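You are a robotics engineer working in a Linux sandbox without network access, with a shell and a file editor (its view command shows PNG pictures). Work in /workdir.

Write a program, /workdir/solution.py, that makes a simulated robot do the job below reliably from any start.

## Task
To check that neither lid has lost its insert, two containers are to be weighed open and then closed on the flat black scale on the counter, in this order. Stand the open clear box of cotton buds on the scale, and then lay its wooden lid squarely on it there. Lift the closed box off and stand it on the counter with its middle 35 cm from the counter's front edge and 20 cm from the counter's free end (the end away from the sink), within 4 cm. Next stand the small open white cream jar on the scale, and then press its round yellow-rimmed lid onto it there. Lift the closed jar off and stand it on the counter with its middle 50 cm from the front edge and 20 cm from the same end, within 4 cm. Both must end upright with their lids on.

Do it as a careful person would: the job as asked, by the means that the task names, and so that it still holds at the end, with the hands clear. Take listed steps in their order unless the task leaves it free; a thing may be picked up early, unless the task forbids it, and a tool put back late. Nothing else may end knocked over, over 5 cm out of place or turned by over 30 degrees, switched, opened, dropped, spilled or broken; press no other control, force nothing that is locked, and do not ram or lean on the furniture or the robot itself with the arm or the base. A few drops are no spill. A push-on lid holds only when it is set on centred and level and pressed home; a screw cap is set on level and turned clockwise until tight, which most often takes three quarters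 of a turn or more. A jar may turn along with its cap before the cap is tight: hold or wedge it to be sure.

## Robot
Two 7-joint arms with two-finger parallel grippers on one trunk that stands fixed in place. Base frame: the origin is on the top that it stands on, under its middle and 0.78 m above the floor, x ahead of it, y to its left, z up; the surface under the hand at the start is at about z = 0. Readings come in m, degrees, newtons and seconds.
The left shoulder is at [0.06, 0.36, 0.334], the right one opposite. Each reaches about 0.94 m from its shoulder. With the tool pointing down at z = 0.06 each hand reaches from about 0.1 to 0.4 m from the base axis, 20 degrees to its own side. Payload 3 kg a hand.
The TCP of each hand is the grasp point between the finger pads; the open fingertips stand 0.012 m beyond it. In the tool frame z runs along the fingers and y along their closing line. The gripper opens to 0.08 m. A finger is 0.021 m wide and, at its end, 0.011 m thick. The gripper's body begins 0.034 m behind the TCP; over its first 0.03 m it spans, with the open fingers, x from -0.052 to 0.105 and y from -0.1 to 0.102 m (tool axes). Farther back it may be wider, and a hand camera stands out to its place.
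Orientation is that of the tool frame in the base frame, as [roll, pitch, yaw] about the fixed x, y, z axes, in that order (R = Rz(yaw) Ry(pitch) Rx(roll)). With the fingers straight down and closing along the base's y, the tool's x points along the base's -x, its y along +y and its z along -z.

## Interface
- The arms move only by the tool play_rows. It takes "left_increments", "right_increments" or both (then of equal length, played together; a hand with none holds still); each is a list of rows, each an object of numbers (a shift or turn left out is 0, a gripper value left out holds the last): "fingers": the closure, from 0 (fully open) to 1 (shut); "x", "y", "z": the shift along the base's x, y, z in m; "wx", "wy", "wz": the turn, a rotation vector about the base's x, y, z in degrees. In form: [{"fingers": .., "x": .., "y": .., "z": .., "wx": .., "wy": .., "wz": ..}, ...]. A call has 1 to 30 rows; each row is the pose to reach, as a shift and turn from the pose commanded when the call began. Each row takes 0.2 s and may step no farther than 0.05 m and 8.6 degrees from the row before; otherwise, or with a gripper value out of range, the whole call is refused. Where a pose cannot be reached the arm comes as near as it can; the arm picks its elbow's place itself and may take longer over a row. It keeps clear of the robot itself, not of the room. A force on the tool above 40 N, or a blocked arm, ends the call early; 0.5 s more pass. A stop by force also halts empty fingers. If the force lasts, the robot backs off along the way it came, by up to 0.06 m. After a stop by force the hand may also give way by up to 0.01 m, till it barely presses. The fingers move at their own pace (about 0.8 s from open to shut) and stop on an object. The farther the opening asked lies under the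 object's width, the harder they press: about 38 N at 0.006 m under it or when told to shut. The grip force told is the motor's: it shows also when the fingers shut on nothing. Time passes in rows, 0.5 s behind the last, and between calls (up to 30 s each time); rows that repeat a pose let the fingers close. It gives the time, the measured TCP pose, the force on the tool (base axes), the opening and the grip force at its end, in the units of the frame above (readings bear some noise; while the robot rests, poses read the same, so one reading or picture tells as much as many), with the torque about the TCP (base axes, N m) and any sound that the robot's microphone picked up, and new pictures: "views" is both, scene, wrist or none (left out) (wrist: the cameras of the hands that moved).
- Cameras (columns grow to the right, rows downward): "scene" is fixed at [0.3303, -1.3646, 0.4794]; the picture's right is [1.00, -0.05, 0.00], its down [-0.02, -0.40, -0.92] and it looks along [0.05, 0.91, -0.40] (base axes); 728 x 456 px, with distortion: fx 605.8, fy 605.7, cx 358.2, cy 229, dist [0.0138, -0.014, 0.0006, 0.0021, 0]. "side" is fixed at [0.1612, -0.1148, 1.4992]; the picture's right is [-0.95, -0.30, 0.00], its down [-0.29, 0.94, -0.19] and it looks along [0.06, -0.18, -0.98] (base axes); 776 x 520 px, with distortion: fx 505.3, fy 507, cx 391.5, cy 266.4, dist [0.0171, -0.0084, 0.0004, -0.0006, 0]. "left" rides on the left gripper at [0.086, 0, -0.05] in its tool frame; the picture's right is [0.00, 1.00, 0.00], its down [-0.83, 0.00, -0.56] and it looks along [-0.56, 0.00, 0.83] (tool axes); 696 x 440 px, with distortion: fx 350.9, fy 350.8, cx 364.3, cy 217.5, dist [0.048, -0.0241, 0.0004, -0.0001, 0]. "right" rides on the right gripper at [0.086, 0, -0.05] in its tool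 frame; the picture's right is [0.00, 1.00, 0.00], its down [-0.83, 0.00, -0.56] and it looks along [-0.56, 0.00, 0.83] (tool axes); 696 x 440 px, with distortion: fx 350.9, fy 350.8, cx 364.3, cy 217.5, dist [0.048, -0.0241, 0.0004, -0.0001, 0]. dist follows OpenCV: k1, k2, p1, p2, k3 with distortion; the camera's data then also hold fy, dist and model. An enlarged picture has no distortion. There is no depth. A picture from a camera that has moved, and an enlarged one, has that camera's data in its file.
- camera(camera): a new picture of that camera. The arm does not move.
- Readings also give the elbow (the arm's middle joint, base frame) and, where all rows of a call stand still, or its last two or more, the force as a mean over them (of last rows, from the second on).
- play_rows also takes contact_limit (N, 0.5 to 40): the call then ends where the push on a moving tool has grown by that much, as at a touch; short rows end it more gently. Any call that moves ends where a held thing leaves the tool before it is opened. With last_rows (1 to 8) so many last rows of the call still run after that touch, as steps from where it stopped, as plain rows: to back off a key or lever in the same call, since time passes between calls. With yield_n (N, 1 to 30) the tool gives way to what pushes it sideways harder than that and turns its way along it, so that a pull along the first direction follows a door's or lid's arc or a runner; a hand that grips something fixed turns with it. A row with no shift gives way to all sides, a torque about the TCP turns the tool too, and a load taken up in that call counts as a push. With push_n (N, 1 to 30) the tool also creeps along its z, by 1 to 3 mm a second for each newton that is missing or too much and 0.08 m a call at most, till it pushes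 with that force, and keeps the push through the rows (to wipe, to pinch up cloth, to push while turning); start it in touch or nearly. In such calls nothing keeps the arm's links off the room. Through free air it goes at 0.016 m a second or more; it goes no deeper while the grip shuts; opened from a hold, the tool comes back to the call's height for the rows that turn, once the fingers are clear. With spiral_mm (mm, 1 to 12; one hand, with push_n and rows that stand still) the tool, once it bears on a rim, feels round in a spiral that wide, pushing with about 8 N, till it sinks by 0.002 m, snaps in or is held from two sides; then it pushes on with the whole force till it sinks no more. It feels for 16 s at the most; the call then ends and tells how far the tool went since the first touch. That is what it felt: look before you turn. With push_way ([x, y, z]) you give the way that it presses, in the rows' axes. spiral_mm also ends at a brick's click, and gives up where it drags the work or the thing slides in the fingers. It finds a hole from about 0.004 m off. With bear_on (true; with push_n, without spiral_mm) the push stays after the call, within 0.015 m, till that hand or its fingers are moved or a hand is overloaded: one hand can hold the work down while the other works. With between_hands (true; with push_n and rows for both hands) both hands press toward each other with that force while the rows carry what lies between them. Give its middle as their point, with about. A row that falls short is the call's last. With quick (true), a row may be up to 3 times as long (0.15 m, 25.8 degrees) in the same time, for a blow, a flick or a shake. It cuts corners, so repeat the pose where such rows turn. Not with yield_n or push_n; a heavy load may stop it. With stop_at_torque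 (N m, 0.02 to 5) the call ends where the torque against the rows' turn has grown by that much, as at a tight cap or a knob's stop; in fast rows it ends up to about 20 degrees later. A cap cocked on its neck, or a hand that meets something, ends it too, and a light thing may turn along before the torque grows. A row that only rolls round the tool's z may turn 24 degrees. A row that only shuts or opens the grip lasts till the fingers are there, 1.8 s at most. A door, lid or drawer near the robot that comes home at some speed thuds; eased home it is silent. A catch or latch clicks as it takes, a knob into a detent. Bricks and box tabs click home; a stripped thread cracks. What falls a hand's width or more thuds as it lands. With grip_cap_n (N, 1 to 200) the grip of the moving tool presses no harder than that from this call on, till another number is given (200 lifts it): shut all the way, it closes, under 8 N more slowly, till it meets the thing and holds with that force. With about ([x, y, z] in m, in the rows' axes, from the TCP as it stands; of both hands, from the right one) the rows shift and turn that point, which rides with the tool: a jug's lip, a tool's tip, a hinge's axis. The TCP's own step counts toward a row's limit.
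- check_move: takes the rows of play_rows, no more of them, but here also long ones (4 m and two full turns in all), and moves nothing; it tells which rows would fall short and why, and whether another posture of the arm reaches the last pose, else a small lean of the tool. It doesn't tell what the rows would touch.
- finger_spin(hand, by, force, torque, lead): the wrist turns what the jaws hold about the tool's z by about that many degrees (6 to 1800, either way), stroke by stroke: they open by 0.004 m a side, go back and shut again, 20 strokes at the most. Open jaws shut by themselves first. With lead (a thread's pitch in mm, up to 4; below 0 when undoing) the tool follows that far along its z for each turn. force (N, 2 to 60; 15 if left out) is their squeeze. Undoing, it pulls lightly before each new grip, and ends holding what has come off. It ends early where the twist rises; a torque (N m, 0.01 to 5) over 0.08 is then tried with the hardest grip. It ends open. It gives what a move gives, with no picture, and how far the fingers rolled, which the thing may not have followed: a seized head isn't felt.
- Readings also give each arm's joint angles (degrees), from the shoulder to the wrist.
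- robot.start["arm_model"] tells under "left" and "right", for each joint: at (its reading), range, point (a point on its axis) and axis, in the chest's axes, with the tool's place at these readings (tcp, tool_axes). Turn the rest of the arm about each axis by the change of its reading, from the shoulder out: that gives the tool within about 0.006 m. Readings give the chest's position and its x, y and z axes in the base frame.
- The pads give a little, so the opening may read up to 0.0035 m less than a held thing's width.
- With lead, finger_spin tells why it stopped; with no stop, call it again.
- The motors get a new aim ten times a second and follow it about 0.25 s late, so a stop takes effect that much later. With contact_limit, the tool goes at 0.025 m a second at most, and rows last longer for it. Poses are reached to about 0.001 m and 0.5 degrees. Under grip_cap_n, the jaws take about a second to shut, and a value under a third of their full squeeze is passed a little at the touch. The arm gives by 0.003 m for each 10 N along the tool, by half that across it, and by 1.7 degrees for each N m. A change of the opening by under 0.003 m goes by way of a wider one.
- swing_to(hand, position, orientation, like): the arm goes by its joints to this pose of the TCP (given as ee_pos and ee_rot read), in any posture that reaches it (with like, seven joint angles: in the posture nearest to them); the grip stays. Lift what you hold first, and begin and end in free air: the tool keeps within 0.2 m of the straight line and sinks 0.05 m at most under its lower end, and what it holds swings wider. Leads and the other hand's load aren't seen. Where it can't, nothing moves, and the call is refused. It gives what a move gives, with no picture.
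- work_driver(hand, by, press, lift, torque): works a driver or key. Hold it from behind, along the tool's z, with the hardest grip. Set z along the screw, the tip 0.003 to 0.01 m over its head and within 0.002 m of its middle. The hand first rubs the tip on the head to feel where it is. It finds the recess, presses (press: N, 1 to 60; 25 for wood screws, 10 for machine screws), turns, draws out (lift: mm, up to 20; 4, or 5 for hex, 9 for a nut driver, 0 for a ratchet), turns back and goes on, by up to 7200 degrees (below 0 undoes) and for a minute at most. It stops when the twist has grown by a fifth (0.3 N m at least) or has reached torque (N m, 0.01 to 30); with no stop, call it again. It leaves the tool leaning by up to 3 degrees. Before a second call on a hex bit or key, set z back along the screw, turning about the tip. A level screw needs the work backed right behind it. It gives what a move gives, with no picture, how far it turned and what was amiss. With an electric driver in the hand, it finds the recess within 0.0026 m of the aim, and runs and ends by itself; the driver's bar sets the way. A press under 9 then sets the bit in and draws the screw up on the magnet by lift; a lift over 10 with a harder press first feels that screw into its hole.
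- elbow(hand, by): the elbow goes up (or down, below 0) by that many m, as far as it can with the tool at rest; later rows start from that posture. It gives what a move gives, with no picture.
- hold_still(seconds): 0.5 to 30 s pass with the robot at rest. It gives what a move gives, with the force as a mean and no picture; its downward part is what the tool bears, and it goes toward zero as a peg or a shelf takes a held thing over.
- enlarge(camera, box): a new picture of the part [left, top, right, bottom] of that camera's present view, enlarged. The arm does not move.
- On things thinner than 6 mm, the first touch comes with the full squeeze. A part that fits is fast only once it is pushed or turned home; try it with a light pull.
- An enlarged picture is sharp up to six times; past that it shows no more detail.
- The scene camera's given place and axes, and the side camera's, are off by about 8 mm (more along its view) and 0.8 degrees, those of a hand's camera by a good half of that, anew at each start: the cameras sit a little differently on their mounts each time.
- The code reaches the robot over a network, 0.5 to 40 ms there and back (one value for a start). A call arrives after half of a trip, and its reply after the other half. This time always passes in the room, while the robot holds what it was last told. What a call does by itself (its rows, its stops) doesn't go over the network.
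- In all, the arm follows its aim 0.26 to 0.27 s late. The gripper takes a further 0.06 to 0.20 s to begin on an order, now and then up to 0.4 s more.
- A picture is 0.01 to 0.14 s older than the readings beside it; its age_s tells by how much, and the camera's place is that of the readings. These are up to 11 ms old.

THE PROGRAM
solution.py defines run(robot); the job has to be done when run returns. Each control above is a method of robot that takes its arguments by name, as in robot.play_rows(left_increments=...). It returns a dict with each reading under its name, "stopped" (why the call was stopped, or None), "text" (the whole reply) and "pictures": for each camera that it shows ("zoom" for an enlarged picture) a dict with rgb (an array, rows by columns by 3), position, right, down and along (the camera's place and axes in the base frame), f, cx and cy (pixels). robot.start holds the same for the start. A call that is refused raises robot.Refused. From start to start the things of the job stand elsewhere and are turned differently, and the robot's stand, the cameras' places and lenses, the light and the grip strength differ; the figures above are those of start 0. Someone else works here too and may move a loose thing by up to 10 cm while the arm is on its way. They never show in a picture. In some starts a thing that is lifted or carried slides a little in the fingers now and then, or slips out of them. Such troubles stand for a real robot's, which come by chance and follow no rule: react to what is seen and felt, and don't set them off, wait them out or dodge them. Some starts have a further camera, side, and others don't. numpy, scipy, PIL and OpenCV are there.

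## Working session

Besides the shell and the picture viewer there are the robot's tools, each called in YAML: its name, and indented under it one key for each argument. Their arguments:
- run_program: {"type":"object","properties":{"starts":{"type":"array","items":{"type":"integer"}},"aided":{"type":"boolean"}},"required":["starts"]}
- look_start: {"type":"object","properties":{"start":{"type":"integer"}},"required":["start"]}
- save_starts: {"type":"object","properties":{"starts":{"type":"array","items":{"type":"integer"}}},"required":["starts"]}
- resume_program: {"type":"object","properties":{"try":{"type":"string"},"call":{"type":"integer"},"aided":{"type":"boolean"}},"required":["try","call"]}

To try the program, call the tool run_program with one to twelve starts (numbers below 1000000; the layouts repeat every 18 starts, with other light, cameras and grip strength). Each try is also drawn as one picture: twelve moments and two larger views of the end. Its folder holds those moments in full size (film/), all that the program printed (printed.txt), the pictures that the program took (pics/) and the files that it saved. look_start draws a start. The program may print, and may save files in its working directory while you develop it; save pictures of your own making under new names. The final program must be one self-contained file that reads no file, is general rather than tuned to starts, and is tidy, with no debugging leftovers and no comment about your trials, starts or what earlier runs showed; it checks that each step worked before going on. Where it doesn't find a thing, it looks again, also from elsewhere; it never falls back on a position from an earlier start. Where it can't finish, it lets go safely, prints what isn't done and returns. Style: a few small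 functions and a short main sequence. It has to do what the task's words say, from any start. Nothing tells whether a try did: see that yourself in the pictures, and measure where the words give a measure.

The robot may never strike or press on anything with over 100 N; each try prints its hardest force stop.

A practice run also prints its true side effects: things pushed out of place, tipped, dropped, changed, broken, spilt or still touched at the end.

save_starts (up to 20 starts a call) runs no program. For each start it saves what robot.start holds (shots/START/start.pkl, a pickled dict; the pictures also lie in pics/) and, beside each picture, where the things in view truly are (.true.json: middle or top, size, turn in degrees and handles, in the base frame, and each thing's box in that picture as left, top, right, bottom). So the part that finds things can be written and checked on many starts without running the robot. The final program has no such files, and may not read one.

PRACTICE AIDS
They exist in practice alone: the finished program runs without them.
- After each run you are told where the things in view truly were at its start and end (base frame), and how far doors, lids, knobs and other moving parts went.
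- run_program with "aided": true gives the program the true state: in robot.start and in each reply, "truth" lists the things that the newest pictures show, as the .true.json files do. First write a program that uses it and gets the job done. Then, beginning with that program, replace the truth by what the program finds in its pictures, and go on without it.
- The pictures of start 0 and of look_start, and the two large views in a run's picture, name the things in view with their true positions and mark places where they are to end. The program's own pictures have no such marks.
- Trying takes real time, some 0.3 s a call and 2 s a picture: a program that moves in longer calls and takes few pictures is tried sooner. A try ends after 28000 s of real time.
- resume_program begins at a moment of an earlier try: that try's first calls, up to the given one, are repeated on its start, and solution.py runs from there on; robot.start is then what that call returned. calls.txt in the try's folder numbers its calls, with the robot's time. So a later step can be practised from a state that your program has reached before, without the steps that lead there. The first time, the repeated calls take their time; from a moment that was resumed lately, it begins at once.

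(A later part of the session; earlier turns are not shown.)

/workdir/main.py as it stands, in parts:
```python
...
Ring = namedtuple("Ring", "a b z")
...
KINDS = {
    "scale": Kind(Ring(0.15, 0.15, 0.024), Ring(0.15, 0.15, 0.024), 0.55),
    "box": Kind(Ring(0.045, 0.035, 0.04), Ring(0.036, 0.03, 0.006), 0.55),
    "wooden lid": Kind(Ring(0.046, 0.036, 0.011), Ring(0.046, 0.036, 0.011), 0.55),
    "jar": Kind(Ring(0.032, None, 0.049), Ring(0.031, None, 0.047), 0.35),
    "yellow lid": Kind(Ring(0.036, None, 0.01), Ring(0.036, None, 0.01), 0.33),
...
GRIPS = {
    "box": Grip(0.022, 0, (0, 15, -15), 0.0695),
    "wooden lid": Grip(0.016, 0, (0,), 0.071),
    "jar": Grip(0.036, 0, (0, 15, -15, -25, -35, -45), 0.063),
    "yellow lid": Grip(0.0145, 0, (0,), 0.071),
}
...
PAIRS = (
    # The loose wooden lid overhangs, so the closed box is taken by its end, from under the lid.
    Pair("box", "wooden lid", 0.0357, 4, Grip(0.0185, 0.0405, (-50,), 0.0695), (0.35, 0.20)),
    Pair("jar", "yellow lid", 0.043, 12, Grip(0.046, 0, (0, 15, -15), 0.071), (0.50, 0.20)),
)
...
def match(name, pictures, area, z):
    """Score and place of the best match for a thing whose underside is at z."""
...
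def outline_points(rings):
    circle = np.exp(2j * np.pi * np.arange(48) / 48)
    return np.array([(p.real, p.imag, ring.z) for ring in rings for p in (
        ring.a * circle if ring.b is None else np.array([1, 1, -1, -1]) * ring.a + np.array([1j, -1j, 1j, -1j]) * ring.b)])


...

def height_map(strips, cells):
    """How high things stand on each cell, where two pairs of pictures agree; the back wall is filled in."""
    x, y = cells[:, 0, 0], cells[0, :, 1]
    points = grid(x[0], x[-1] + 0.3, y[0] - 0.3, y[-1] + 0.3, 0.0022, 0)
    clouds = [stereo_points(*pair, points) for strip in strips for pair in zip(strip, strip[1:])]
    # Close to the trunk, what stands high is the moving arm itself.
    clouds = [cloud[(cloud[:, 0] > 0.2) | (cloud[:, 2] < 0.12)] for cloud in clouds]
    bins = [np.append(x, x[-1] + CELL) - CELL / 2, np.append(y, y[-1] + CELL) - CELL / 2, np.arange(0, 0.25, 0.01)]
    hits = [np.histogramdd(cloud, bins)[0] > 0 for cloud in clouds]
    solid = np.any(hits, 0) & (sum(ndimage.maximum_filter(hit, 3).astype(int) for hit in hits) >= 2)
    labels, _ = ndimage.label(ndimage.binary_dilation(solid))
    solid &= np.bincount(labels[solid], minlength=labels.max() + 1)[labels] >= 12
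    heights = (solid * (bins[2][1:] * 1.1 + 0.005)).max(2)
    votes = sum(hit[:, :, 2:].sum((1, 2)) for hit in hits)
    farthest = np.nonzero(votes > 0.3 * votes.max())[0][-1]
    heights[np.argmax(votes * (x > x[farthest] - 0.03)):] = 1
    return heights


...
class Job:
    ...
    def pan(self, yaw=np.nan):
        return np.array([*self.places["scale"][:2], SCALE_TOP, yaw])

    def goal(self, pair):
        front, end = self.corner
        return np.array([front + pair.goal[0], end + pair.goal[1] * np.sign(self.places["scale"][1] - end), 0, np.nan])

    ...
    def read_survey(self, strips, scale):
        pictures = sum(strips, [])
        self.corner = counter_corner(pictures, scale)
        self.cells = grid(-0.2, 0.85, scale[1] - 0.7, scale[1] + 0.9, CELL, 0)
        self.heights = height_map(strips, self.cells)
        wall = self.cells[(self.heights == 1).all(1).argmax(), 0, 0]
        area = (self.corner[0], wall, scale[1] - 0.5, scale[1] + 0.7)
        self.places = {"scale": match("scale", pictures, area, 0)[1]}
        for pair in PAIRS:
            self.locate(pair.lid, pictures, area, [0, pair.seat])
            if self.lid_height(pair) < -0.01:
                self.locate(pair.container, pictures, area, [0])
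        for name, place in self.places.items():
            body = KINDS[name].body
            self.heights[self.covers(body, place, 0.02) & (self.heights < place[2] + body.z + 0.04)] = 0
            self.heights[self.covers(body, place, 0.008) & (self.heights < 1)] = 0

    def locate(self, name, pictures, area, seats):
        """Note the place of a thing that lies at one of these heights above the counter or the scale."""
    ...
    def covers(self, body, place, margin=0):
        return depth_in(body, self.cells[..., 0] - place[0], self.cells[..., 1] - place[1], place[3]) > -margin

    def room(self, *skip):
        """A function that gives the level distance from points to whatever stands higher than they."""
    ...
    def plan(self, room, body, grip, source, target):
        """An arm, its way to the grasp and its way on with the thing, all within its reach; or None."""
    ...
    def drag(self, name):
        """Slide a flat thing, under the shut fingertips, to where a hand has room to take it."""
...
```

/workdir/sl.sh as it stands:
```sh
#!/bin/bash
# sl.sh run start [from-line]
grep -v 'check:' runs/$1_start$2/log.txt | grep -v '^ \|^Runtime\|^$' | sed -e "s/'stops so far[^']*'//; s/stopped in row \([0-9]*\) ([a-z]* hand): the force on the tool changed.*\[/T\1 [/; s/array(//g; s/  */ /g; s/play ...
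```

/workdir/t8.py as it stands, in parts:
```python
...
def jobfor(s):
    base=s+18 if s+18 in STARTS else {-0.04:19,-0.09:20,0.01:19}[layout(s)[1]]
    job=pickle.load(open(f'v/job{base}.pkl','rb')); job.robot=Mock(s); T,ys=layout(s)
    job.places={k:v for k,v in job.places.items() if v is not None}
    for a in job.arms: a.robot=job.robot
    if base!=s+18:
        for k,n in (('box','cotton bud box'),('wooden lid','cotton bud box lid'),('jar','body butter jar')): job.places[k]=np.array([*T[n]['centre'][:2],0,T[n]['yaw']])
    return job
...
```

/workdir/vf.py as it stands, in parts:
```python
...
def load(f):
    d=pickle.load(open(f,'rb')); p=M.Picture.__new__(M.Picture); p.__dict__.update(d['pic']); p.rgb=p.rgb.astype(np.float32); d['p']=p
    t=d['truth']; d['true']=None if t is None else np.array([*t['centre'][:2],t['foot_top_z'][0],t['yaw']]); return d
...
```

run_program:
  starts: [23,36,37,39,44,50]
  aided: true

```text
start 23: the program ran to its end; ended at 413 s after 212 calls; force stops 0; side effects: none; picture: runs/012_start23/film.png
truly, at the start (base frame, m): cotton bud box middle [0.475, 0.16, 0.02], turned 0.0 degrees; bathroom scale pan top [0.27, -0.022, 0.024], turned 0.0 degrees; cotton bud box lid middle [0.537, 0.054, 0.006], turned -177.0 degrees; bathroom counter top [0.32, 0.335, 0.0], turned 0.0 degrees; body butter jar middle [0.265, 0.18, 0.025], turned -133.0 degrees; conditioner bottle flip lid middle [0.61, -0.21, 0.2], turned to -0.0 degrees (shut 0.0, open 150.0); lid middle [0.61, 0.26, 0.202], turned -90.0 degrees; conditioner bottle middle [0.61, -0.21, 0.097], turned -90.0 degrees; mouthwash bottle middle [0.61, 0.26, 0.107], turned -90.0 degrees; succulent middle [0.635, -0.41, 0.053], turned -90.0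 degrees; cotton bud middle [0.475, 0.186, 0.006], turned 0.0 degrees; cotton bud middle [0.477, 0.174, 0.006], turned 0.0 degrees; cotton bud middle [0.473, 0.18, 0.006], turned 0.0 degrees; cotton bud middle [0.475, 0.169, 0.006], turned 0.0 degrees; cotton bud middle [0.473, 0.163, 0.006], turned 0.0 degrees; cotton bud middle [0.477, 0.157, 0.006], turned 0.0 degrees
truly, at the end (base frame, m): cotton bud box middle [0.286, -0.303, 0.02], turned -30.0 degrees; bathroom scale pan top [0.27, -0.022, 0.024], turned 0.0 degrees; cotton bud box lid middle [0.285, -0.302, 0.042], turned 150.0 degrees; bathroom counter top [0.32, 0.335, 0.0], turned 0.0 degrees; body butter jar middle [0.435, -0.306, 0.025], turned -128.0 degrees; soap pump middle [0.414, 0.47, 0.165], slid to -0.0 (shut 0.0, open 0.016); soap pump collar middle [0.43, 0.47, 0.076], turned 0.0 degrees; lid middle [0.61, 0.26, 0.202], turned -90.0 degrees; conditioner bottle flip lid middle [0.61, -0.21, 0.2], turned to -0.0 degrees (shut 0.0, open 150.0); tilting mirror glass middle [0.6, 0.58, 0.19], turned to 0.0 degrees (shut 0.0, open 40.0); lid middle [0.435, -0.306, 0.048], turned 1.0 degrees
truly, parts that move: conditioner bottle flip lid turns from 0 (shut) to 150 (open) degrees: -0 at the start, -0 to -0 on the way, -0 at the end; soap pump slides from 0 (shut) to 16 (open) mm: -0 at the start, -0 to -0 on the way, -0 at the end; tilting mirror glass turns from 0 (shut) to 40 (open) degrees: 0 at the start, 0 to 0 on the way, 0 at the end
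Looking again: the wooden lid is not where it was expected.
Both containers were weighed open and closed, and stand shut at their places.

start 36: the program ran to its end; ended at 437 s after 218 calls; force stops 0; side effects: none; picture: runs/012_start36/film.png
truly, at the start (base frame, m): cotton bud box middle [0.472, -0.376, 0.02], turned -174.0 degrees; bathroom scale pan top [0.27, -0.572, 0.024], turned 0.0 degrees; cotton bud box lid middle [0.625, -0.608, 0.006], turned -57.0 degrees; bathroom counter top [0.32, -0.215, 0.0], turned 0.0 degrees; body butter jar middle [0.138, -0.136, 0.025], turned 95.0 degrees; tilting mirror glass middle [0.6, 0.03, 0.19], turned to 0.0 degrees (shut 0.0, open 40.0); soap pump middle [0.414, -0.08, 0.165], slid to -0.0 (shut 0.0, open 0.016); soap pump collar middle [0.43, -0.08, 0.076], turned 0.0 degrees; soap dispenser middle [0.43, -0.08, 0.068], turned 0.0 degrees; cotton bud middle [0.474, -0.402, 0.006], turned -175.0 degrees; cotton bud middle [0.476, -0.396, 0.006], turned -175.0 degrees; cotton bud middle [0.472, -0.391, 0.006], turned -174.0 degrees; cotton bud middle [0.473, -0.385, 0.006], turned -174.0 degrees; cotton bud middle [0.474, -0.379, 0.006], turned -174.0 degrees; cotton bud middle [0.47, -0.373, 0.006], turned -175.0 degrees; cotton bud middle [0.471, -0.367, 0.006], turned -175.0 degrees
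truly, at the end (base frame, m): cotton bud box middle [0.289, -0.852, 0.02], turned -136.0 degrees; bathroom scale pan top [0.27, -0.572, 0.024], turned 0.0 degrees; cotton bud box lid middle [0.289, -0.852, 0.042], turned -136.0 degrees; bathroom counter top [0.32, -0.215, 0.0], turned 0.0 degrees; body butter jar middle [0.437, -0.85, 0.025], turned 94.0 degrees; ceiling light switch middle [0.51, 0.609, 0.427], turned to 7.0 degrees (shut -7.0, open 7.0); mirror light switch middle [0.56, 0.609, 0.427], turned to 7.0 degrees (shut -7.0, open 7.0); worn brush head middle [0.6, 0.37, 0.202], turned 0.0 degrees; lid middle [0.61, -0.29, 0.202], turned -90.0 degrees; hair dryer plug middle [0.51, 0.608, 0.17], turned 0.0 degrees; soap pump middle [0.414, -0.08, 0.165], slid to -0.0 (shut 0.0, open 0.016)
truly, parts that move: tilting mirror glass turns from 0 (shut) to 40 (open) degrees: 0 at the start, 0 to 0 on the way, 0 at the end; soap pump slides from 0 (shut) to 16 (open) mm: -0 at the start, -0 to -0 on the way, -0 at the end; conditioner bottle flip lid turns from 0 (shut) to 150 (open) degrees: -0 at the start, -0 to -0 on the way, -0 at the end; hair dryer switch slides from 0 (shut) to 12 (open) mm: -0 at the start, -0 to -0 on the way, -0 at the end; ceiling light switch turns from -7 (shut) to 7 (open) degrees: 7 at the start, 7 to 7 on the way, 7 at the end; mirror light switch turns from -7 (shut) to 7 (open) degrees: 7 at the start, 7 to 7 on the way, 7 at the end; toothbrush button slides from 0 (shut) to 2 (open) mm: -0 at the start, -0 to -0 on the way, -0 at the end; right upper drawer slides from 0 (shut) to 410 (open) mm: 0 at the start, 0 to 0 on the way, 0 at the end
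Looking again: the right hand lost what it held.
Both containers were weighed open and closed, and stand shut at their places.

start 37: the program ran to its end; ended at 382 s after 241 calls; force stops 0; side effects: none; picture: runs/012_start37/film.png
truly, at the start (base frame, m): cotton bud box middle [0.426, 0.226, 0.02], turned -157.0 degrees; bathroom scale pan top [0.27, 0.028, 0.024], turned 0.0 degrees; cotton bud box lid middle [0.5, 0.092, 0.006], turned -108.0 degrees; body butter jar middle [0.017, 0.18, 0.025], turned -167.0 degrees; lid middle [0.61, 0.31, 0.202], turned -90.0 degrees; conditioner bottle flip lid middle [0.61, -0.16, 0.2], turned to -0.0 degrees (shut 0.0, open 150.0); mouthwash bottle middle [0.61, 0.31, 0.107], turned -90.0 degrees; conditioner bottle middle [0.61, -0.16, 0.097], turned -90.0 degrees; toothpaste tube middle [0.63, 0.45, 0.083], turned -90.0 degrees; tumbler middle [0.5, 0.4, 0.046], turned -90.0 degrees; soap pump middle [0.414, 0.52, 0.165], slid to -0.0 (shut 0.0, open 0.016); succulent middle [0.635, -0.36, 0.053], turned -90.0 degrees; soap pump collar middle [0.43, 0.52, 0.076], turned 0.0 degrees; lid middle [0.51, -0.06, 0.005], turned 0.0 degrees; cotton bud middle [0.422, 0.24, 0.006], turned -157.0 degrees; tilting mirror glass middle [0.6, 0.63, 0.19], turned to 0.0 degrees (shut 0.0, open 40.0)
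truly, at the end (base frame, m): cotton bud box middle [0.286, -0.251, 0.02], turned 135.0 degrees; bathroom scale pan top [0.27, 0.028, 0.024], turned 0.0 degrees; cotton bud box lid middle [0.286, -0.252, 0.042], turned -45.0 degrees; bathroom counter top [0.32, 0.385, 0.0], turned 0.0 degrees; body butter jar middle [0.436, -0.251, 0.025], turned 107.0 degrees; soap pump middle [0.414, 0.52, 0.165], slid to -0.0 (shut 0.0, open 0.016); lid middle [0.61, 0.31, 0.202], turned -90.0 degrees; soap pump collar middle [0.43, 0.52, 0.076], turned 0.0 degrees; conditioner bottle flip lid middle [0.61, -0.16, 0.2], turned to -0.0 degrees (shut 0.0, open 150.0)
truly, parts that move: conditioner bottle flip lid turns from 0 (shut) to 150 (open) degrees: -0 at the start, -0 to -0 on the way, -0 at the end; soap pump slides from 0 (shut) to 16 (open) mm: -0 at the start, -0 to -0 on the way, -0 at the end; tilting mirror glass turns from 0 (shut) to 40 (open) degrees: 0 at the start, 0 to 0 on the way, 0 at the end; right upper drawer slides from 0 (shut) to 410 (open) mm: 0 at the start, 0 to 0 on the way, 0 at the end; right lower drawer slides from 0 (shut) to 410 (open) mm: 0 at the start, 0 to 0 on the way, 0 at the end
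Both containers were weighed open and closed, and stand shut at their places.

start 39: the program ran to its end; ended at 364 s after 186 calls; force stops 0; side effects: none; picture: runs/012_start39/film.png
truly, at the start (base frame, m): cotton bud box middle [0.475, -0.49, 0.02], turned 0.0 degrees; bathroom scale pan top [0.27, -0.672, 0.024], turned 0.0 degrees; cotton bud box lid middle [0.631, -0.677, 0.006], turned 164.0 degrees; bathroom counter top [0.32, -0.315, 0.0], turned 0.0 degrees; body butter jar middle [0.111, -0.226, 0.025], turned -30.0 degrees; tilting mirror glass middle [0.6, -0.07, 0.19], turned to 0.0 degrees (shut 0.0, open 40.0); soap pump middle [0.414, -0.18, 0.165], slid to -0.0 (shut 0.0, open 0.016); soap pump collar middle [0.43, -0.18, 0.076], turned 0.0 degrees; stand mirror middle [0.6, -0.07, 0.097], turned 0.0 degrees; soap dispenser middle [0.43, -0.18, 0.068], turned 0.0 degrees; lid middle [0.61, -0.39, 0.202], turned -90.0 degrees; toothpaste tube middle [0.63, -0.25, 0.083], turned -90.0 degrees; cotton bud middle [0.473, -0.504, 0.006], turned 0.0 degrees; cotton bud middle [0.475, -0.516, 0.006], turned 0.0 degrees; cotton bud middle [0.477, -0.51, 0.006], turned 0.0 degrees; cotton bud middle [0.475, -0.499, 0.006], turned 0.0 degrees
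truly, at the end (base frame, m): cotton bud box middle [0.291, -0.943, 0.02], turned 30.0 degrees; bathroom scale pan top [0.27, -0.672, 0.024], turned 0.0 degrees; cotton bud box lid middle [0.291, -0.943, 0.042], turned -150.0 degrees; bathroom counter top [0.32, -0.315, 0.0], turned 0.0 degrees; body butter jar middle [0.439, -0.943, 0.025], turned -61.0 degrees; ceiling light switch middle [0.51, 0.509, 0.427], turned to 7.0 degrees (shut -7.0, open 7.0); mirror light switch middle [0.56, 0.509, 0.427], turned to 7.0 degrees (shut -7.0, open 7.0); fan switch middle [0.61, 0.509, 0.427], turned to -7.0 degrees (shut -7.0, open 7.0); hair dryer plug middle [0.51, 0.508, 0.17], turned 0.0 degrees; soap pump middle [0.414, -0.18, 0.165], slid to -0.0 (shut 0.0, open 0.016); lid middle [0.61, -0.39, 0.202], turned -90.0 degrees; worn brush head middle [0.6, 0.27, 0.202], turned 0.0 degrees; soap pump collar middle [0.43, -0.18, 0.076], turned 0.0 degrees; toothbrush charger plug middle [0.63, 0.508, 0.17], turned 0.0 degrees
truly, parts that move: tilting mirror glass turns from 0 (shut) to 40 (open) degrees: 0 at the start, 0 to 0 on the way, 0 at the end; soap pump slides from 0 (shut) to 16 (open) mm: -0 at the start, -0 to -0 on the way, -0 at the end; conditioner bottle flip lid turns from 0 (shut) to 150 (open) degrees: -0 at the start, -0 to -0 on the way, -0 at the end; left upper drawer slides from 0 (shut) to 410 (open) mm: 0 at the start, 0 to 0 on the way, 0 at the end; right upper drawer slides from 0 (shut) to 410 (open) mm: 0 at the start, 0 to 0 on the way, 0 at the end; ceiling light switch turns from -7 (shut) to 7 (open) degrees: 7 at the start, 7 to 7 on the way, 7 at the end; mirror light switch turns from -7 (shut) to 7 (open) degrees: 7 at the start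, 7 to 7 on the way, 7 at the end; fan switch turns from -7 (shut) to 7 (open) degrees: -7 at the start, -7 to -7 on the way, -7 at the end
Looking again: no hand has a free way to move the jar.
Both containers were weighed open and closed, and stand shut at their places.

start 44: the program ran to its end; ended at 452 s after 227 calls; force stops 0; side effects: none; picture: runs/012_start44/film.png
truly, at the start (base frame, m): cotton bud box middle [0.475, 0.11, 0.02], turned 0.0 degrees; bathroom scale pan top [0.27, -0.072, 0.024], turned 0.0 degrees; cotton bud box lid middle [0.617, -0.025, 0.006], turned 47.0 degrees; bathroom counter top [0.32, 0.285, 0.0], turned 0.0 degrees; body butter jar middle [0.074, 0.224, 0.025], turned 120.0 degrees; conditioner bottle flip lid middle [0.61, -0.26, 0.2], turned to -0.0 degrees (shut 0.0, open 150.0); lid middle [0.61, 0.21, 0.202], turned -90.0 degrees; conditioner bottle middle [0.61, -0.26, 0.097], turned -90.0 degrees; succulent middle [0.635, -0.46, 0.053], turned -90.0 degrees; mouthwash bottle middle [0.61, 0.21, 0.107], turned -90.0 degrees; lid middle [0.51, -0.16, 0.005], turned 0.0 degrees; cotton bud middle [0.477, 0.09, 0.006], turned 0.0 degrees; cotton bud middle [0.475, 0.084, 0.006], turned 0.0 degrees; cotton bud middle [0.477, 0.107, 0.006], turned 0.0 degrees; cotton bud middle [0.475, 0.101, 0.006], turned 0.0 degrees; cotton bud middle [0.473, 0.095, 0.006], turned 0.0 degrees
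truly, at the end (base frame, m): cotton bud box middle [0.283, -0.355, 0.02], turned -60.0 degrees; bathroom scale pan top [0.27, -0.072, 0.024], turned 0.0 degrees; cotton bud box lid middle [0.283, -0.356, 0.042], turned -61.0 degrees; bathroom counter top [0.32, 0.285, 0.0], turned 0.0 degrees; body butter jar middle [0.434, -0.357, 0.025], turned 119.0 degrees; soap pump middle [0.414, 0.42, 0.165], slid to -0.0 (shut 0.0, open 0.016); soap pump collar middle [0.43, 0.42, 0.076], turned 0.0 degrees; conditioner bottle flip lid middle [0.61, -0.26, 0.2], turned to -0.0 degrees (shut 0.0, open 150.0); lid middle [0.61, 0.21, 0.202], turned -90.0 degrees; soap dispenser middle [0.43, 0.42, 0.068], turned 0.0 degrees; lid middle [0.434, -0.357, 0.048], turned -1.0 degrees
truly, parts that move: conditioner bottle flip lid turns from 0 (shut) to 150 (open) degrees: -0 at the start, -0 to -0 on the way, -0 at the end; soap pump slides from 0 (shut) to 16 (open) mm: -0 at the start, -0 to -0 on the way, -0 at the end; tilting mirror glass turns from 0 (shut) to 40 (open) degrees: 0 at the start, 0 to 0 on the way, 0 at the end
Looking again: the wooden lid was not under the fingers.
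Both containers were weighed open and closed, and stand shut at their places.

start 50: the program ran to its end; ended at 455 s after 247 calls; force stops 0; side effects: none; picture: runs/012_start50/film.png
truly, at the start (base frame, m): cotton bud box middle [0.483, 0.092, 0.02], turned -11.0 degrees; bathroom scale pan top [0.27, -0.072, 0.024], turned 0.0 degrees; cotton bud box lid middle [0.605, -0.043, 0.006], turned 28.0 degrees; bathroom counter top [0.32, 0.285, 0.0], turned 0.0 degrees; body butter jar middle [0.0, 0.219, 0.025], turned -26.0 degrees; lid middle [0.61, 0.21, 0.202], turned -90.0 degrees; conditioner bottle flip lid middle [0.61, -0.26, 0.2], turned to -0.0 degrees (shut 0.0, open 150.0); mouthwash bottle middle [0.61, 0.21, 0.107], turned -90.0 degrees; conditioner bottle middle [0.61, -0.26, 0.097], turned -90.0 degrees; cotton bud middle [0.488, 0.118, 0.006], turned -11.0 degrees; cotton bud middle [0.487, 0.106, 0.006], turned -11.0 degrees; cotton bud middle [0.485, 0.112, 0.006], turned -11.0 degrees; cotton bud middle [0.485, 0.101, 0.006], turned -10.0 degrees; cotton bud middle [0.482, 0.095, 0.006], turned -11.0 degrees; cotton bud middle [0.484, 0.089, 0.006], turned -11.0 degrees; cotton bud middle [0.481, 0.083, 0.006], turned -11.0 degrees
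truly, at the end (base frame, m): cotton bud box middle [0.283, -0.35, 0.02], turned -59.0 degrees; bathroom scale pan top [0.27, -0.072, 0.024], turned 0.0 degrees; cotton bud box lid middle [0.282, -0.349, 0.042], turned -59.0 degrees; bathroom counter top [0.32, 0.285, 0.0], turned 0.0 degrees; body butter jar middle [0.433, -0.349, 0.025], turned -23.0 degrees; soap pump middle [0.414, 0.42, 0.165], slid to -0.0 (shut 0.0, open 0.016); soap pump collar middle [0.43, 0.42, 0.076], turned 0.0 degrees; conditioner bottle flip lid middle [0.61, -0.26, 0.2], turned to -0.0 degrees (shut 0.0, open 150.0); tilting mirror glass middle [0.6, 0.53, 0.19], turned to 0.0 degrees (shut 0.0, open 40.0); lid middle [0.61, 0.21, 0.202], turned -90.0 degrees; soap dispenser middle [0.43, 0.42, 0.068], turned 0.0 degrees; lid middle [0.433, -0.349, 0.048], turned 0.0 degrees
truly, parts that move: conditioner bottle flip lid turns from 0 (shut) to 150 (open) degrees: -0 at the start, -0 to -0 on the way, -0 at the end; soap pump slides from 0 (shut) to 16 (open) mm: -0 at the start, -0 to -0 on the way, -0 at the end; tilting mirror glass turns from 0 (shut) to 40 (open) degrees: 0 at the start, 0 to 0 on the way, 0 at the end; right upper drawer slides from 0 (shut) to 410 (open) mm: 0 at the start, 0 to 0 on the way, 0 at the end; right lower drawer slides from 0 (shut) to 410 (open) mm: 0 at the start, 0 to 0 on the way, 0 at the end; left upper drawer slides from 0 (shut) to 410 (open) mm: 0 at the start, 0 to 0 on the way, 0 at the end
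Looking again: the wooden lid is not in the fingers.
Both containers were weighed open and closed, and stand shut at their places.
```

```bash
cd /workdir; cp main.py main_v2.py; for s in 23 36 39 44 50; do echo == $s; W=170 ./sl.sh 012 $s | grep -v 'settle' | grep -B5 -A1 TROUBLE | cut -c1-230; W=300 ./sl.sh 012 $s | grep survey | sed -n 2p | cut -c40-250; done
```

```text
== 23
[82|174s] pr right [0.3081, -0.0659, 0.0427] F [0.1, 0.5, -0.2] gap 0.0801 
[87|179s] grip right 1 0.0693 29.8 [ 0.3086 -0.0647 0.0428 -29.4 -50. ]
[89|187s] pr right [0.3205, -0.3233, 0.019] F [0.4, -0.7, -0.1] gap 0.0693 T19 
[90|188s] pr right [0.3203, -0.3233, 0.019] F [0.9, -0.4, 0.5] gap 0.0693 T3 
[92|190s] detect wooden lid 1 0.52 [ 0.286 -0.303 0.0357 -30. ]
[92|190s] TROUBLE the wooden lid is not where it was expected
[115|232s] detect yellow lid 18 0.46 [ 0.505 -0.11 0.012 0. ]
0.705 {'sca': [0.271, -0.044, 0.0, 0.0], 'woo': [0.285, -0.302, 0.036, -30.0], 'yel': [0.507, -0.112, 0.0, 0.0], 'jar': [0.265, 0.178, 0.0, 0.0]} [[-0.9, 4.7, 1.6], [-1.3, 1.8, 10.5]]
== 36
[26|73s] detect box 1 1.15 [ 0.473 -0.375 0. 6. ]
[26|73s] fit 1 box [ 0.4723 -0.3757 0. 5.8 ] share 0.78 err [0.3 0.3 0. ] yaw -0.2 tilt 0
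[32|83s] pr right [0.4728, -0.3763, 0.0229] F [-0.8, 0.8, 1.0] gap 0.0801 
[37|88s] grip right 1 0.0695 31.6 [ 0.472 -0.375 0.0221 5.999 0.2 ]
[38|90s] pr right [0.4463, -0.4362, 0.084] F [0.4, -0.1, 0.4] gap 0.0 stopped in row 7 (right hand): the held thing left the tool; the comma 
[38|90s] TROUBLE the right hand lost what it held
[58|125s] survey [-0.063 -1.052] wall 0.705 {'sca': [0.273, -0.592, 0.0, 0.0], 'woo': [0.625, -0.608, 0.0, -54.0], 'box': [0.476, -0.377, 0.0, 6.0], 'yel': [0.509, -0.66,
.705 {'sca': [0.273, -0.592, 0.0, 0.0], 'woo': [0.625, -0.608, 0.0, -54.0], 'box': [0.476, -0.377, 0.0, 6.0], 'yel': [0.509, -0.66, 0.0, 0.0], 'jar': [0.139, -0.138, 0.0, 0.0]} [None, [6.0, 2.0, -2.6]]
== 39
[85|170s] fit 12 wooden lid [ 0.29 -0.9426 0.0348 30. ] share 1.00 err [-1. 0.4 -1.2] yaw 0.0 tilt 0
[85|170s] fit 13 wooden lid [ 0.2897 -0.9428 0.0357 30. ] share 0.96 err [-1.3 0.2 -0.3] yaw 0.0 tilt 0
[89|180s] stand_on_scale jar
[89|180s] move jar
[89|180s] plan 9 None
[89|180s] TROUBLE no hand has a free way to move the jar
[102|205s] survey [-0.06 -1.142] wall 0.71 {'sca': [0.276, -0.684, 0.0, 0.0], 'woo': [0.294, -0.936, 0.036, 30.0], 'yel': [0.512, -0.754, 0.0, 0.0], 'jar': [0.112, -0.222
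.71 {'sca': [0.276, -0.684, 0.0, 0.0], 'woo': [0.294, -0.936, 0.036, 30.0], 'yel': [0.512, -0.754, 0.0, 0.0], 'jar': [0.112, -0.222, 0.0, 0.0]} [None, [-1.4, 1.5, 5.5]]
== 44
[52|122s] detect wooden lid 1 0.95 [ 0.616 -0.026 0. 48. ]
[52|122s] fit 3 wooden lid [ 0.6188 -0.0261 -0.0013 47. ] share 1.00 err [ 1.8 -1.1 -1.3] yaw 0.0 tilt 0
[52|122s] fit 4 wooden lid [ 0.6177 -0.0261 0. 47. ] share 0.94 err [ 0.7 -1.1 0. ] yaw 0.0 tilt 0
[53|124s] grip right 1 0.0 23.4 [ 0.591 -0.0306 0.0969 -0.1486 14.9001]
[55|128s] pr right [0.6069, -0.0269, 0.0177] F [-0.4, 0.8, 0.0] gap 0.0 
[55|128s] TROUBLE the wooden lid was not under the fingers
[82|177s] detect wooden lid 20 0.63 [ 0.608 0.072 0.012 48. ]
.705 {'sca': [0.27, -0.096, 0.0, 0.0], 'woo': [0.612, 0.072, 0.0, 48.0], 'box': [0.267, -0.106, 0.024, -30.0], 'yel': [0.508, -0.164, 0.0, 0.0], 'jar': [0.074, 0.224, 0.0, 0.0]} [[-2.7, -0.3, 2.4], [2.4, 0.3, 3.
== 50
[53|130s] detect wooden lid 1 0.94 [ 0.604 -0.044 0. 30. ]
[53|130s] fit 4 wooden lid [ 0.6047 -0.0424 -0.0004 27.2 ] share 1.00 err [-0.3 0.6 -0.4] yaw -0.8 tilt 0
[53|130s] fit 5 wooden lid [ 0.6046 -0.0424 0. 27.4 ] share 1.00 err [-0.4 0.6 0. ] yaw -0.6 tilt 0
[56|137s] pr left [0.6055, -0.0419, 0.0163] F [-0.7, -0.7, -0.3] gap 0.0798 
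[61|142s] grip left 1 0.0 26.8 [ 0.6049 -0.0428 0.0166 27.4 0.2 ]
[62|143s] TROUBLE the wooden lid is not in the fingers
[88|191s] survey [-0.067 -0.549] wall 0.705 {'sca': [0.273, -0.088, 0.0, 0.0], 'woo': [0.509, -0.058, 0.0, 30.0], 'box': [0.269, -0.093, 0.024, -36.0], 'yel': [0.507, -0.
.705 {'sca': [0.273, -0.088, 0.0, 0.0], 'woo': [0.509, -0.058, 0.0, 30.0], 'box': [0.269, -0.093, 0.024, -36.0], 'yel': [0.507, -0.158, 0.0, 0.0], 'jar': [0.001, 0.218, 0.0, 0.0]} [[-0.2, 2.6, 1.1], [1.3, -2.9, 
```

```bash
cd /workdir; cat > st.py <<'EOF'
import sys,re,glob
import numpy as np
# seat attempts, plans and fit errors
E={}
for f in sorted(glob.glob(f'runs/{sys.argv[1]}_start*/log.txt')):
    L=open(f).read().split('\n'); out=[]; cur=None
    for l in L:
        m=re.match(r'\[\d+\|\d+s\] (put_lid_on|move|drag) (.*)',l)
        if m: cur=[m[1][0].upper()+m[2][0],0]; out.append(cur)
        elif 'TROUBLE' in l: out.append(['!',0])
        elif ' settle ' in l and cur: cur[1]+=1
        m=re.search(r'fit \d+ ([a-z ]+) \[.*share (\S+) err \[(.*?)\] yaw (\S+) tilt (\d+)',l)
        if m: E.setdefault(m[1],[]).append([*map(float,m[3].split()),float(m[4]),float(m[2]),float(m[5])])
    print(f.split('/')[1],' '.join(a+(str(n-2) if a[0]=='P' and n>2 else '' if n or a[0] in 'D!' else '-') for a,n in out), 'snaps',sum('snap' in l for l in L),'checks',sum('check:' in l for l in L))
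for k,v in E.items():
    v=np.array(v); d=np.hypot(v[:,0],v[:,1]); print(k,len(v),'xy med/max',np.median(d).round(1),d.max().round(1),'z',v[:,2].min(),v[:,2].max(),'yaw',abs(v[:,3]).max() if k in('box','wooden lid') else '','share min',v[:,4].min(),'tilt',v[:,5].max())
EOF
python st.py 012
```

```text
012_start23 Mb Pb1 Mw ! Mj- Mj Pj1 My snaps 1 checks 0
012_start36 Mb ! Mb Pb- Dw Pb1 Mw Mj Pj1 My snaps 1 checks 0
012_start37 Mb Pb1 Mw Mj Pj1 My snaps 1 checks 53
012_start39 Mb Pb1 Mw Mj- ! Mj Pj1 My snaps 1 checks 0
012_start44 Mb Pb- Dw ! Pb- Dw Pb1 Mw Mj Pj1 My snaps 1 checks 10
012_start50 Mb Pb ! Pb1 Mw Mj Pj1 My snaps 1 checks 27
box 20 xy med/max 1.3 2.7 z 0.0 0.0 yaw 1.1 share min 0.47 tilt 0.0
wooden lid 70 xy med/max 1.2 2.3 z -1.3 1.1 yaw 0.8 share min 0.66 tilt 1.0
cream 7 xy med/max 1.1 1.6 z 0.0 0.0 yaw  share min 0.81 tilt 0.0
jar 12 xy med/max 1.0 2.4 z 0.0 0.0 yaw  share min 0.66 tilt 0.0
yellow lid 60 xy med/max 0.7 1.7 z -1.1 0.9 yaw  share min 0.49 tilt 1.0
```

```bash
cd /workdir; ls runs/012_start23/pics | grep png | sed -n '21,32p' | tr '\n' ' '; python - <<'EOF'
import numpy as np, cv2, pickle, glob
ims=[]
for k in (1,2):
    h=np.load(f'runs/012_start39/heights{k}.npy').astype(np.float32); S=pickle.load(open(f'runs/012_start39/survey{k}.pkl','rb'))
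    j0=int((-0.62-S['y0'])/0.005); sub=h[10:150, j0:j0+140]
    im=cv2.applyColorMap(np.uint8(np.clip(sub/0.2,0,1)*255),cv2.COLORMAP_JET); im=cv2.resize(im,(440,440),interpolation=cv2.INTER_NEAREST)
    f=440/0.7; j=S['places']['jar']; cv2.circle(im,(int((j[1]+.62)*f),int((j[0]+.15)*f)),int(.032*f),(255,255,255),1); ims.append(im)
fs=sorted(glob.glob('runs/012_start23/pics/*right.png')); fs=[f for f in fs if int(f.split('/')[-1][:3])>60]; print(fs[:6])
ims.append(cv2.imread(fs[1] if len(fs)>1 else fs[0]))
cv2.imwrite('v/m.png',np.hstack(ims))
EOF
grep -n 'detect wooden lid 1' runs/012_start23/log.txt | cut -c1-70
```

```text
031_right.png 032_right.png 034_right.png 035_right.png 036_right.png 037_right.png 043_left.png 062_left.png 070_left.png 071_left.png 080_left.png 090_left.png ['runs/012_start23/pics/097_right.png', 'runs/012_start23/pics/114_right.png', 'runs/012_start23/pics/131_right.png', 'runs/012_start23/pics/132_right.png', 'runs/012_start23/pics/133_right.png', 'runs/012_start23/pics/134_right.png']
21:[56|130s]   detect wooden lid 1 0.93 [0.538 0.054 0.    0.   ]
34:[72|155s]   detect wooden lid 1 0.93 [  0.2754  -0.0456   0.0597 -3
39:[78|166s]   detect wooden lid 1 0.62 [  0.2731  -0.0458   0.0597 -3
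49:[92|190s]   detect wooden lid 1 0.52 [  0.286   -0.303    0.0357 -3
```

View /workdir/v/m.png

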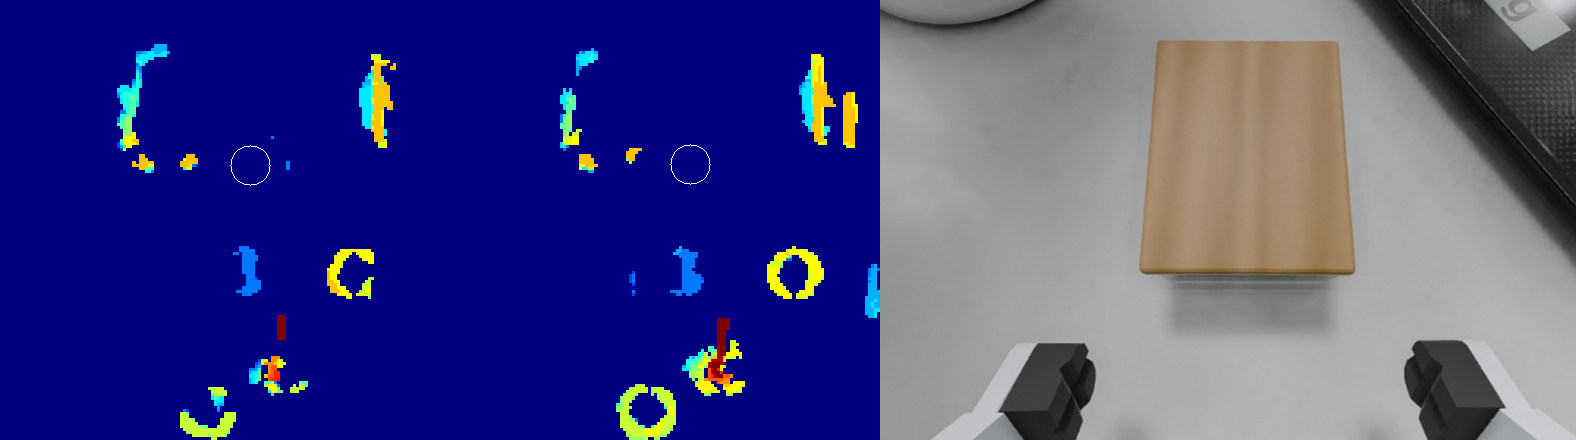

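```bash
cd /workdir; python - <<'EOF'
s=open('main.py').read()
def rep(a,b,n=1):
    global s
    assert s.count(a)==n,(a,s.count(a))
    s=s.replace(a,b)
rep('Ring(0.046, 0.036, 0.011), Ring(0.046, 0.036, 0.011), 0.55)','Ring(0.046, 0.036, 0.011), Ring(0.046, 0.036, 0.011), 0.38)')
rep('''            self.heights[self.covers(body, place, 0.008) & (self.heights < 1)] = 0
''','''            self.heights[self.covers(body, place, 0.008) & (self.heights < 1)] = 0
        self.heights *= without_specks(self.heights > 0, 8)
''')
rep('''    labels, _ = ndimage.label(ndimage.binary_dilation(solid))
    solid &= np.bincount(labels[solid], minlength=labels.max() + 1)[labels] >= 12
    heights = (solid * (''','''    heights = (without_specks(solid, 12) * (''')
rep('''def height_map(''','''def without_specks(mask, least):
    labels, count = ndimage.label(ndimage.binary_dilation(mask))
    return mask & (np.bincount(labels[mask], minlength=count + 1)[labels] >= least)


def height_map(''')
open('main.py','w').write(s)
EOF
ls v/job*.pkl | tr '\n' ' '; cat > t11.py <<'EOF'
from t8 import *
import main as M
def free(job,name,p):
    body=KINDS[name].body; room=job.room(name)
    rim=outline_points([body._replace(z=0.003)]); rim=Rotation.from_euler('z',p[3],True).apply(np.concatenate([rim,(rim+np.roll(rim,1,0))/2,rim*.5]))+p[:3]
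    if room(rim).min()<0.008 or rim[:,0].min()<-0.065: return False
    if np.hypot(rim[:,0],rim[:,1]).min()<0.065: return False
    for sg in (1,-1):
        if ((rim[:,0]<0.14)&(abs(rim[:,1]-sg*.36)<0.105)).any(): return False
    return True
def feasible(job,name,p):
    pl=dict(job.places); pair=PAIRS[name in('jar','yellow lid')]
    if pair is PAIRS[1]:
        del job.places['box']; job.places['wooden lid']=np.nan_to_num(job.goal(PAIRS[0])+[0,0,.0357,0])
    job.places[name]=p; body=KINDS[name].body
    try:
        if name==pair.container: return 'o' if job.plan(job.room(name),body,GRIPS[name],p,job.pan(-30)) else 'X'
        c=job.places[pair.container]=job.pan(-30 if body.b else 0)
        if job.plan(job.room(name),body,GRIPS[name],p,c+[0,0,pair.seat+.01,0]): return 'o'
        job.slide=lambda *a: None
        try: job.drag(name); return 'd'
        except Trouble: return 'X'
    finally: job.places=pl
if __name__=='__main__':
  for s in map(int,sys.argv[2:]):
    job=jobfor(s); job.heights*=without_specks(job.heights>0,8); out=[]; bad=[]
    for name in [{'b':'box','w':'wooden lid','j':'jar','y':'yellow lid'}[k] for k in sys.argv[1]]:
        r=''
        for a in np.radians(np.arange(0,360,30)+s*7):
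            p=job.places[name]+[0.09*np.cos(a),0.09*np.sin(a),0,0]
            r+=feasible(job,name,p) if free(job,name,p) else '.'
            if r[-1]=='X': bad.append(f'{name[0]}({p[0]:.2f},{p[1]:.2f})')
        out.append(r)
    print(s,*out,*bad,flush=True)
EOF
(OMP_NUM_THREADS=1 timeout 560 python t11.py bwj 0 1 2 3 4 5 6 7 8 > v/a.txt 2>&1 &  OMP_NUM_THREADS=1 timeout 560 python t11.py bwj 9 10 11 12 13 14 15 16 17 > v/b.txt 2>&1; wait); cat v/a.txt v/b.txt
```

```text
v/job18.pkl v/job19.pkl v/job20.pkl v/job21.pkl v/job24.pkl v/job25.pkl v/job26.pkl v/job27.pkl v/job31.pkl v/job32.pkl v/job34.pkl v/job35.pkl 0 ....ooo...oo ...doo...... .ooo.XXoo.oo j(0.06,-0.09) j(0.05,-0.14)
1 oo.oooo..... ooo.......oo o.......X.o. j(-0.02,0.10)
2 ..XXoo...ooX ...Xooood... ooo.ooo....o b(0.51,0.19) b(0.46,0.19) b(0.57,0.08) w(0.63,0.07)
3 ..XXoo...ooX ...ooo..X... oooooo....XX b(0.49,-0.40) b(0.45,-0.41) b(0.57,-0.51) w(0.62,-0.77) j(0.18,-0.29) j(0.20,-0.24)
4 ooooo.....oo .doood...... ooo.o.......
5 XoooX......X oo........oo ooooo....... b(0.55,0.21) b(0.39,0.20) b(0.56,0.17)
6 ..XXoX..ooXX o.........oo o.....o..ooo b(0.47,-0.29) b(0.43,-0.32) b(0.40,-0.40) b(0.58,-0.41) b(0.58,-0.36)
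7 .XXoo....... .....oood... oo...o....oo b(0.49,0.30) b(0.45,0.30)
8 .XXoX...ooX. .Xooo..d.... .....oooooo. b(0.48,0.20) b(0.43,0.19) b(0.38,0.12) b(0.56,0.10) w(0.62,0.06)
9 XXooX..o.... ...ooood.... ....oooooooo b(0.52,0.19) b(0.47,0.20) b(0.39,0.11)
10 XXooX..ooX.. .oooo..X.... o..ooo..oooo b(0.51,0.19) b(0.46,0.20) b(0.39,0.09) b(0.56,0.08) w(0.63,-0.15)
11 .ooo........ o........ooo .o......Xooo j(0.09,0.07)
12 Xooo....oX.X o.......d.do .....ooo.o.. b(0.47,0.30) b(0.55,0.20) b(0.51,0.29)
13 Xoo.....oX.. ........ooo. ........oooo b(0.49,0.28) b(0.58,0.20)
14 Xoo...o.XX.. oooo..X..... .....oooo... b(0.47,0.18) b(0.57,0.06) b(0.57,0.10) w(0.62,-0.13)
15 Xoo.....X..X .......dooo. o........ooo b(0.45,0.30) b(0.56,0.19) b(0.50,0.30)
16 ooo...ooo..X doo.d....... ...o....oooo b(0.50,0.31)
17 ooX.....X..X .ooo.o.....d ....o.oooo.. b(0.38,0.11) b(0.56,0.11) b(0.48,0.20)
```

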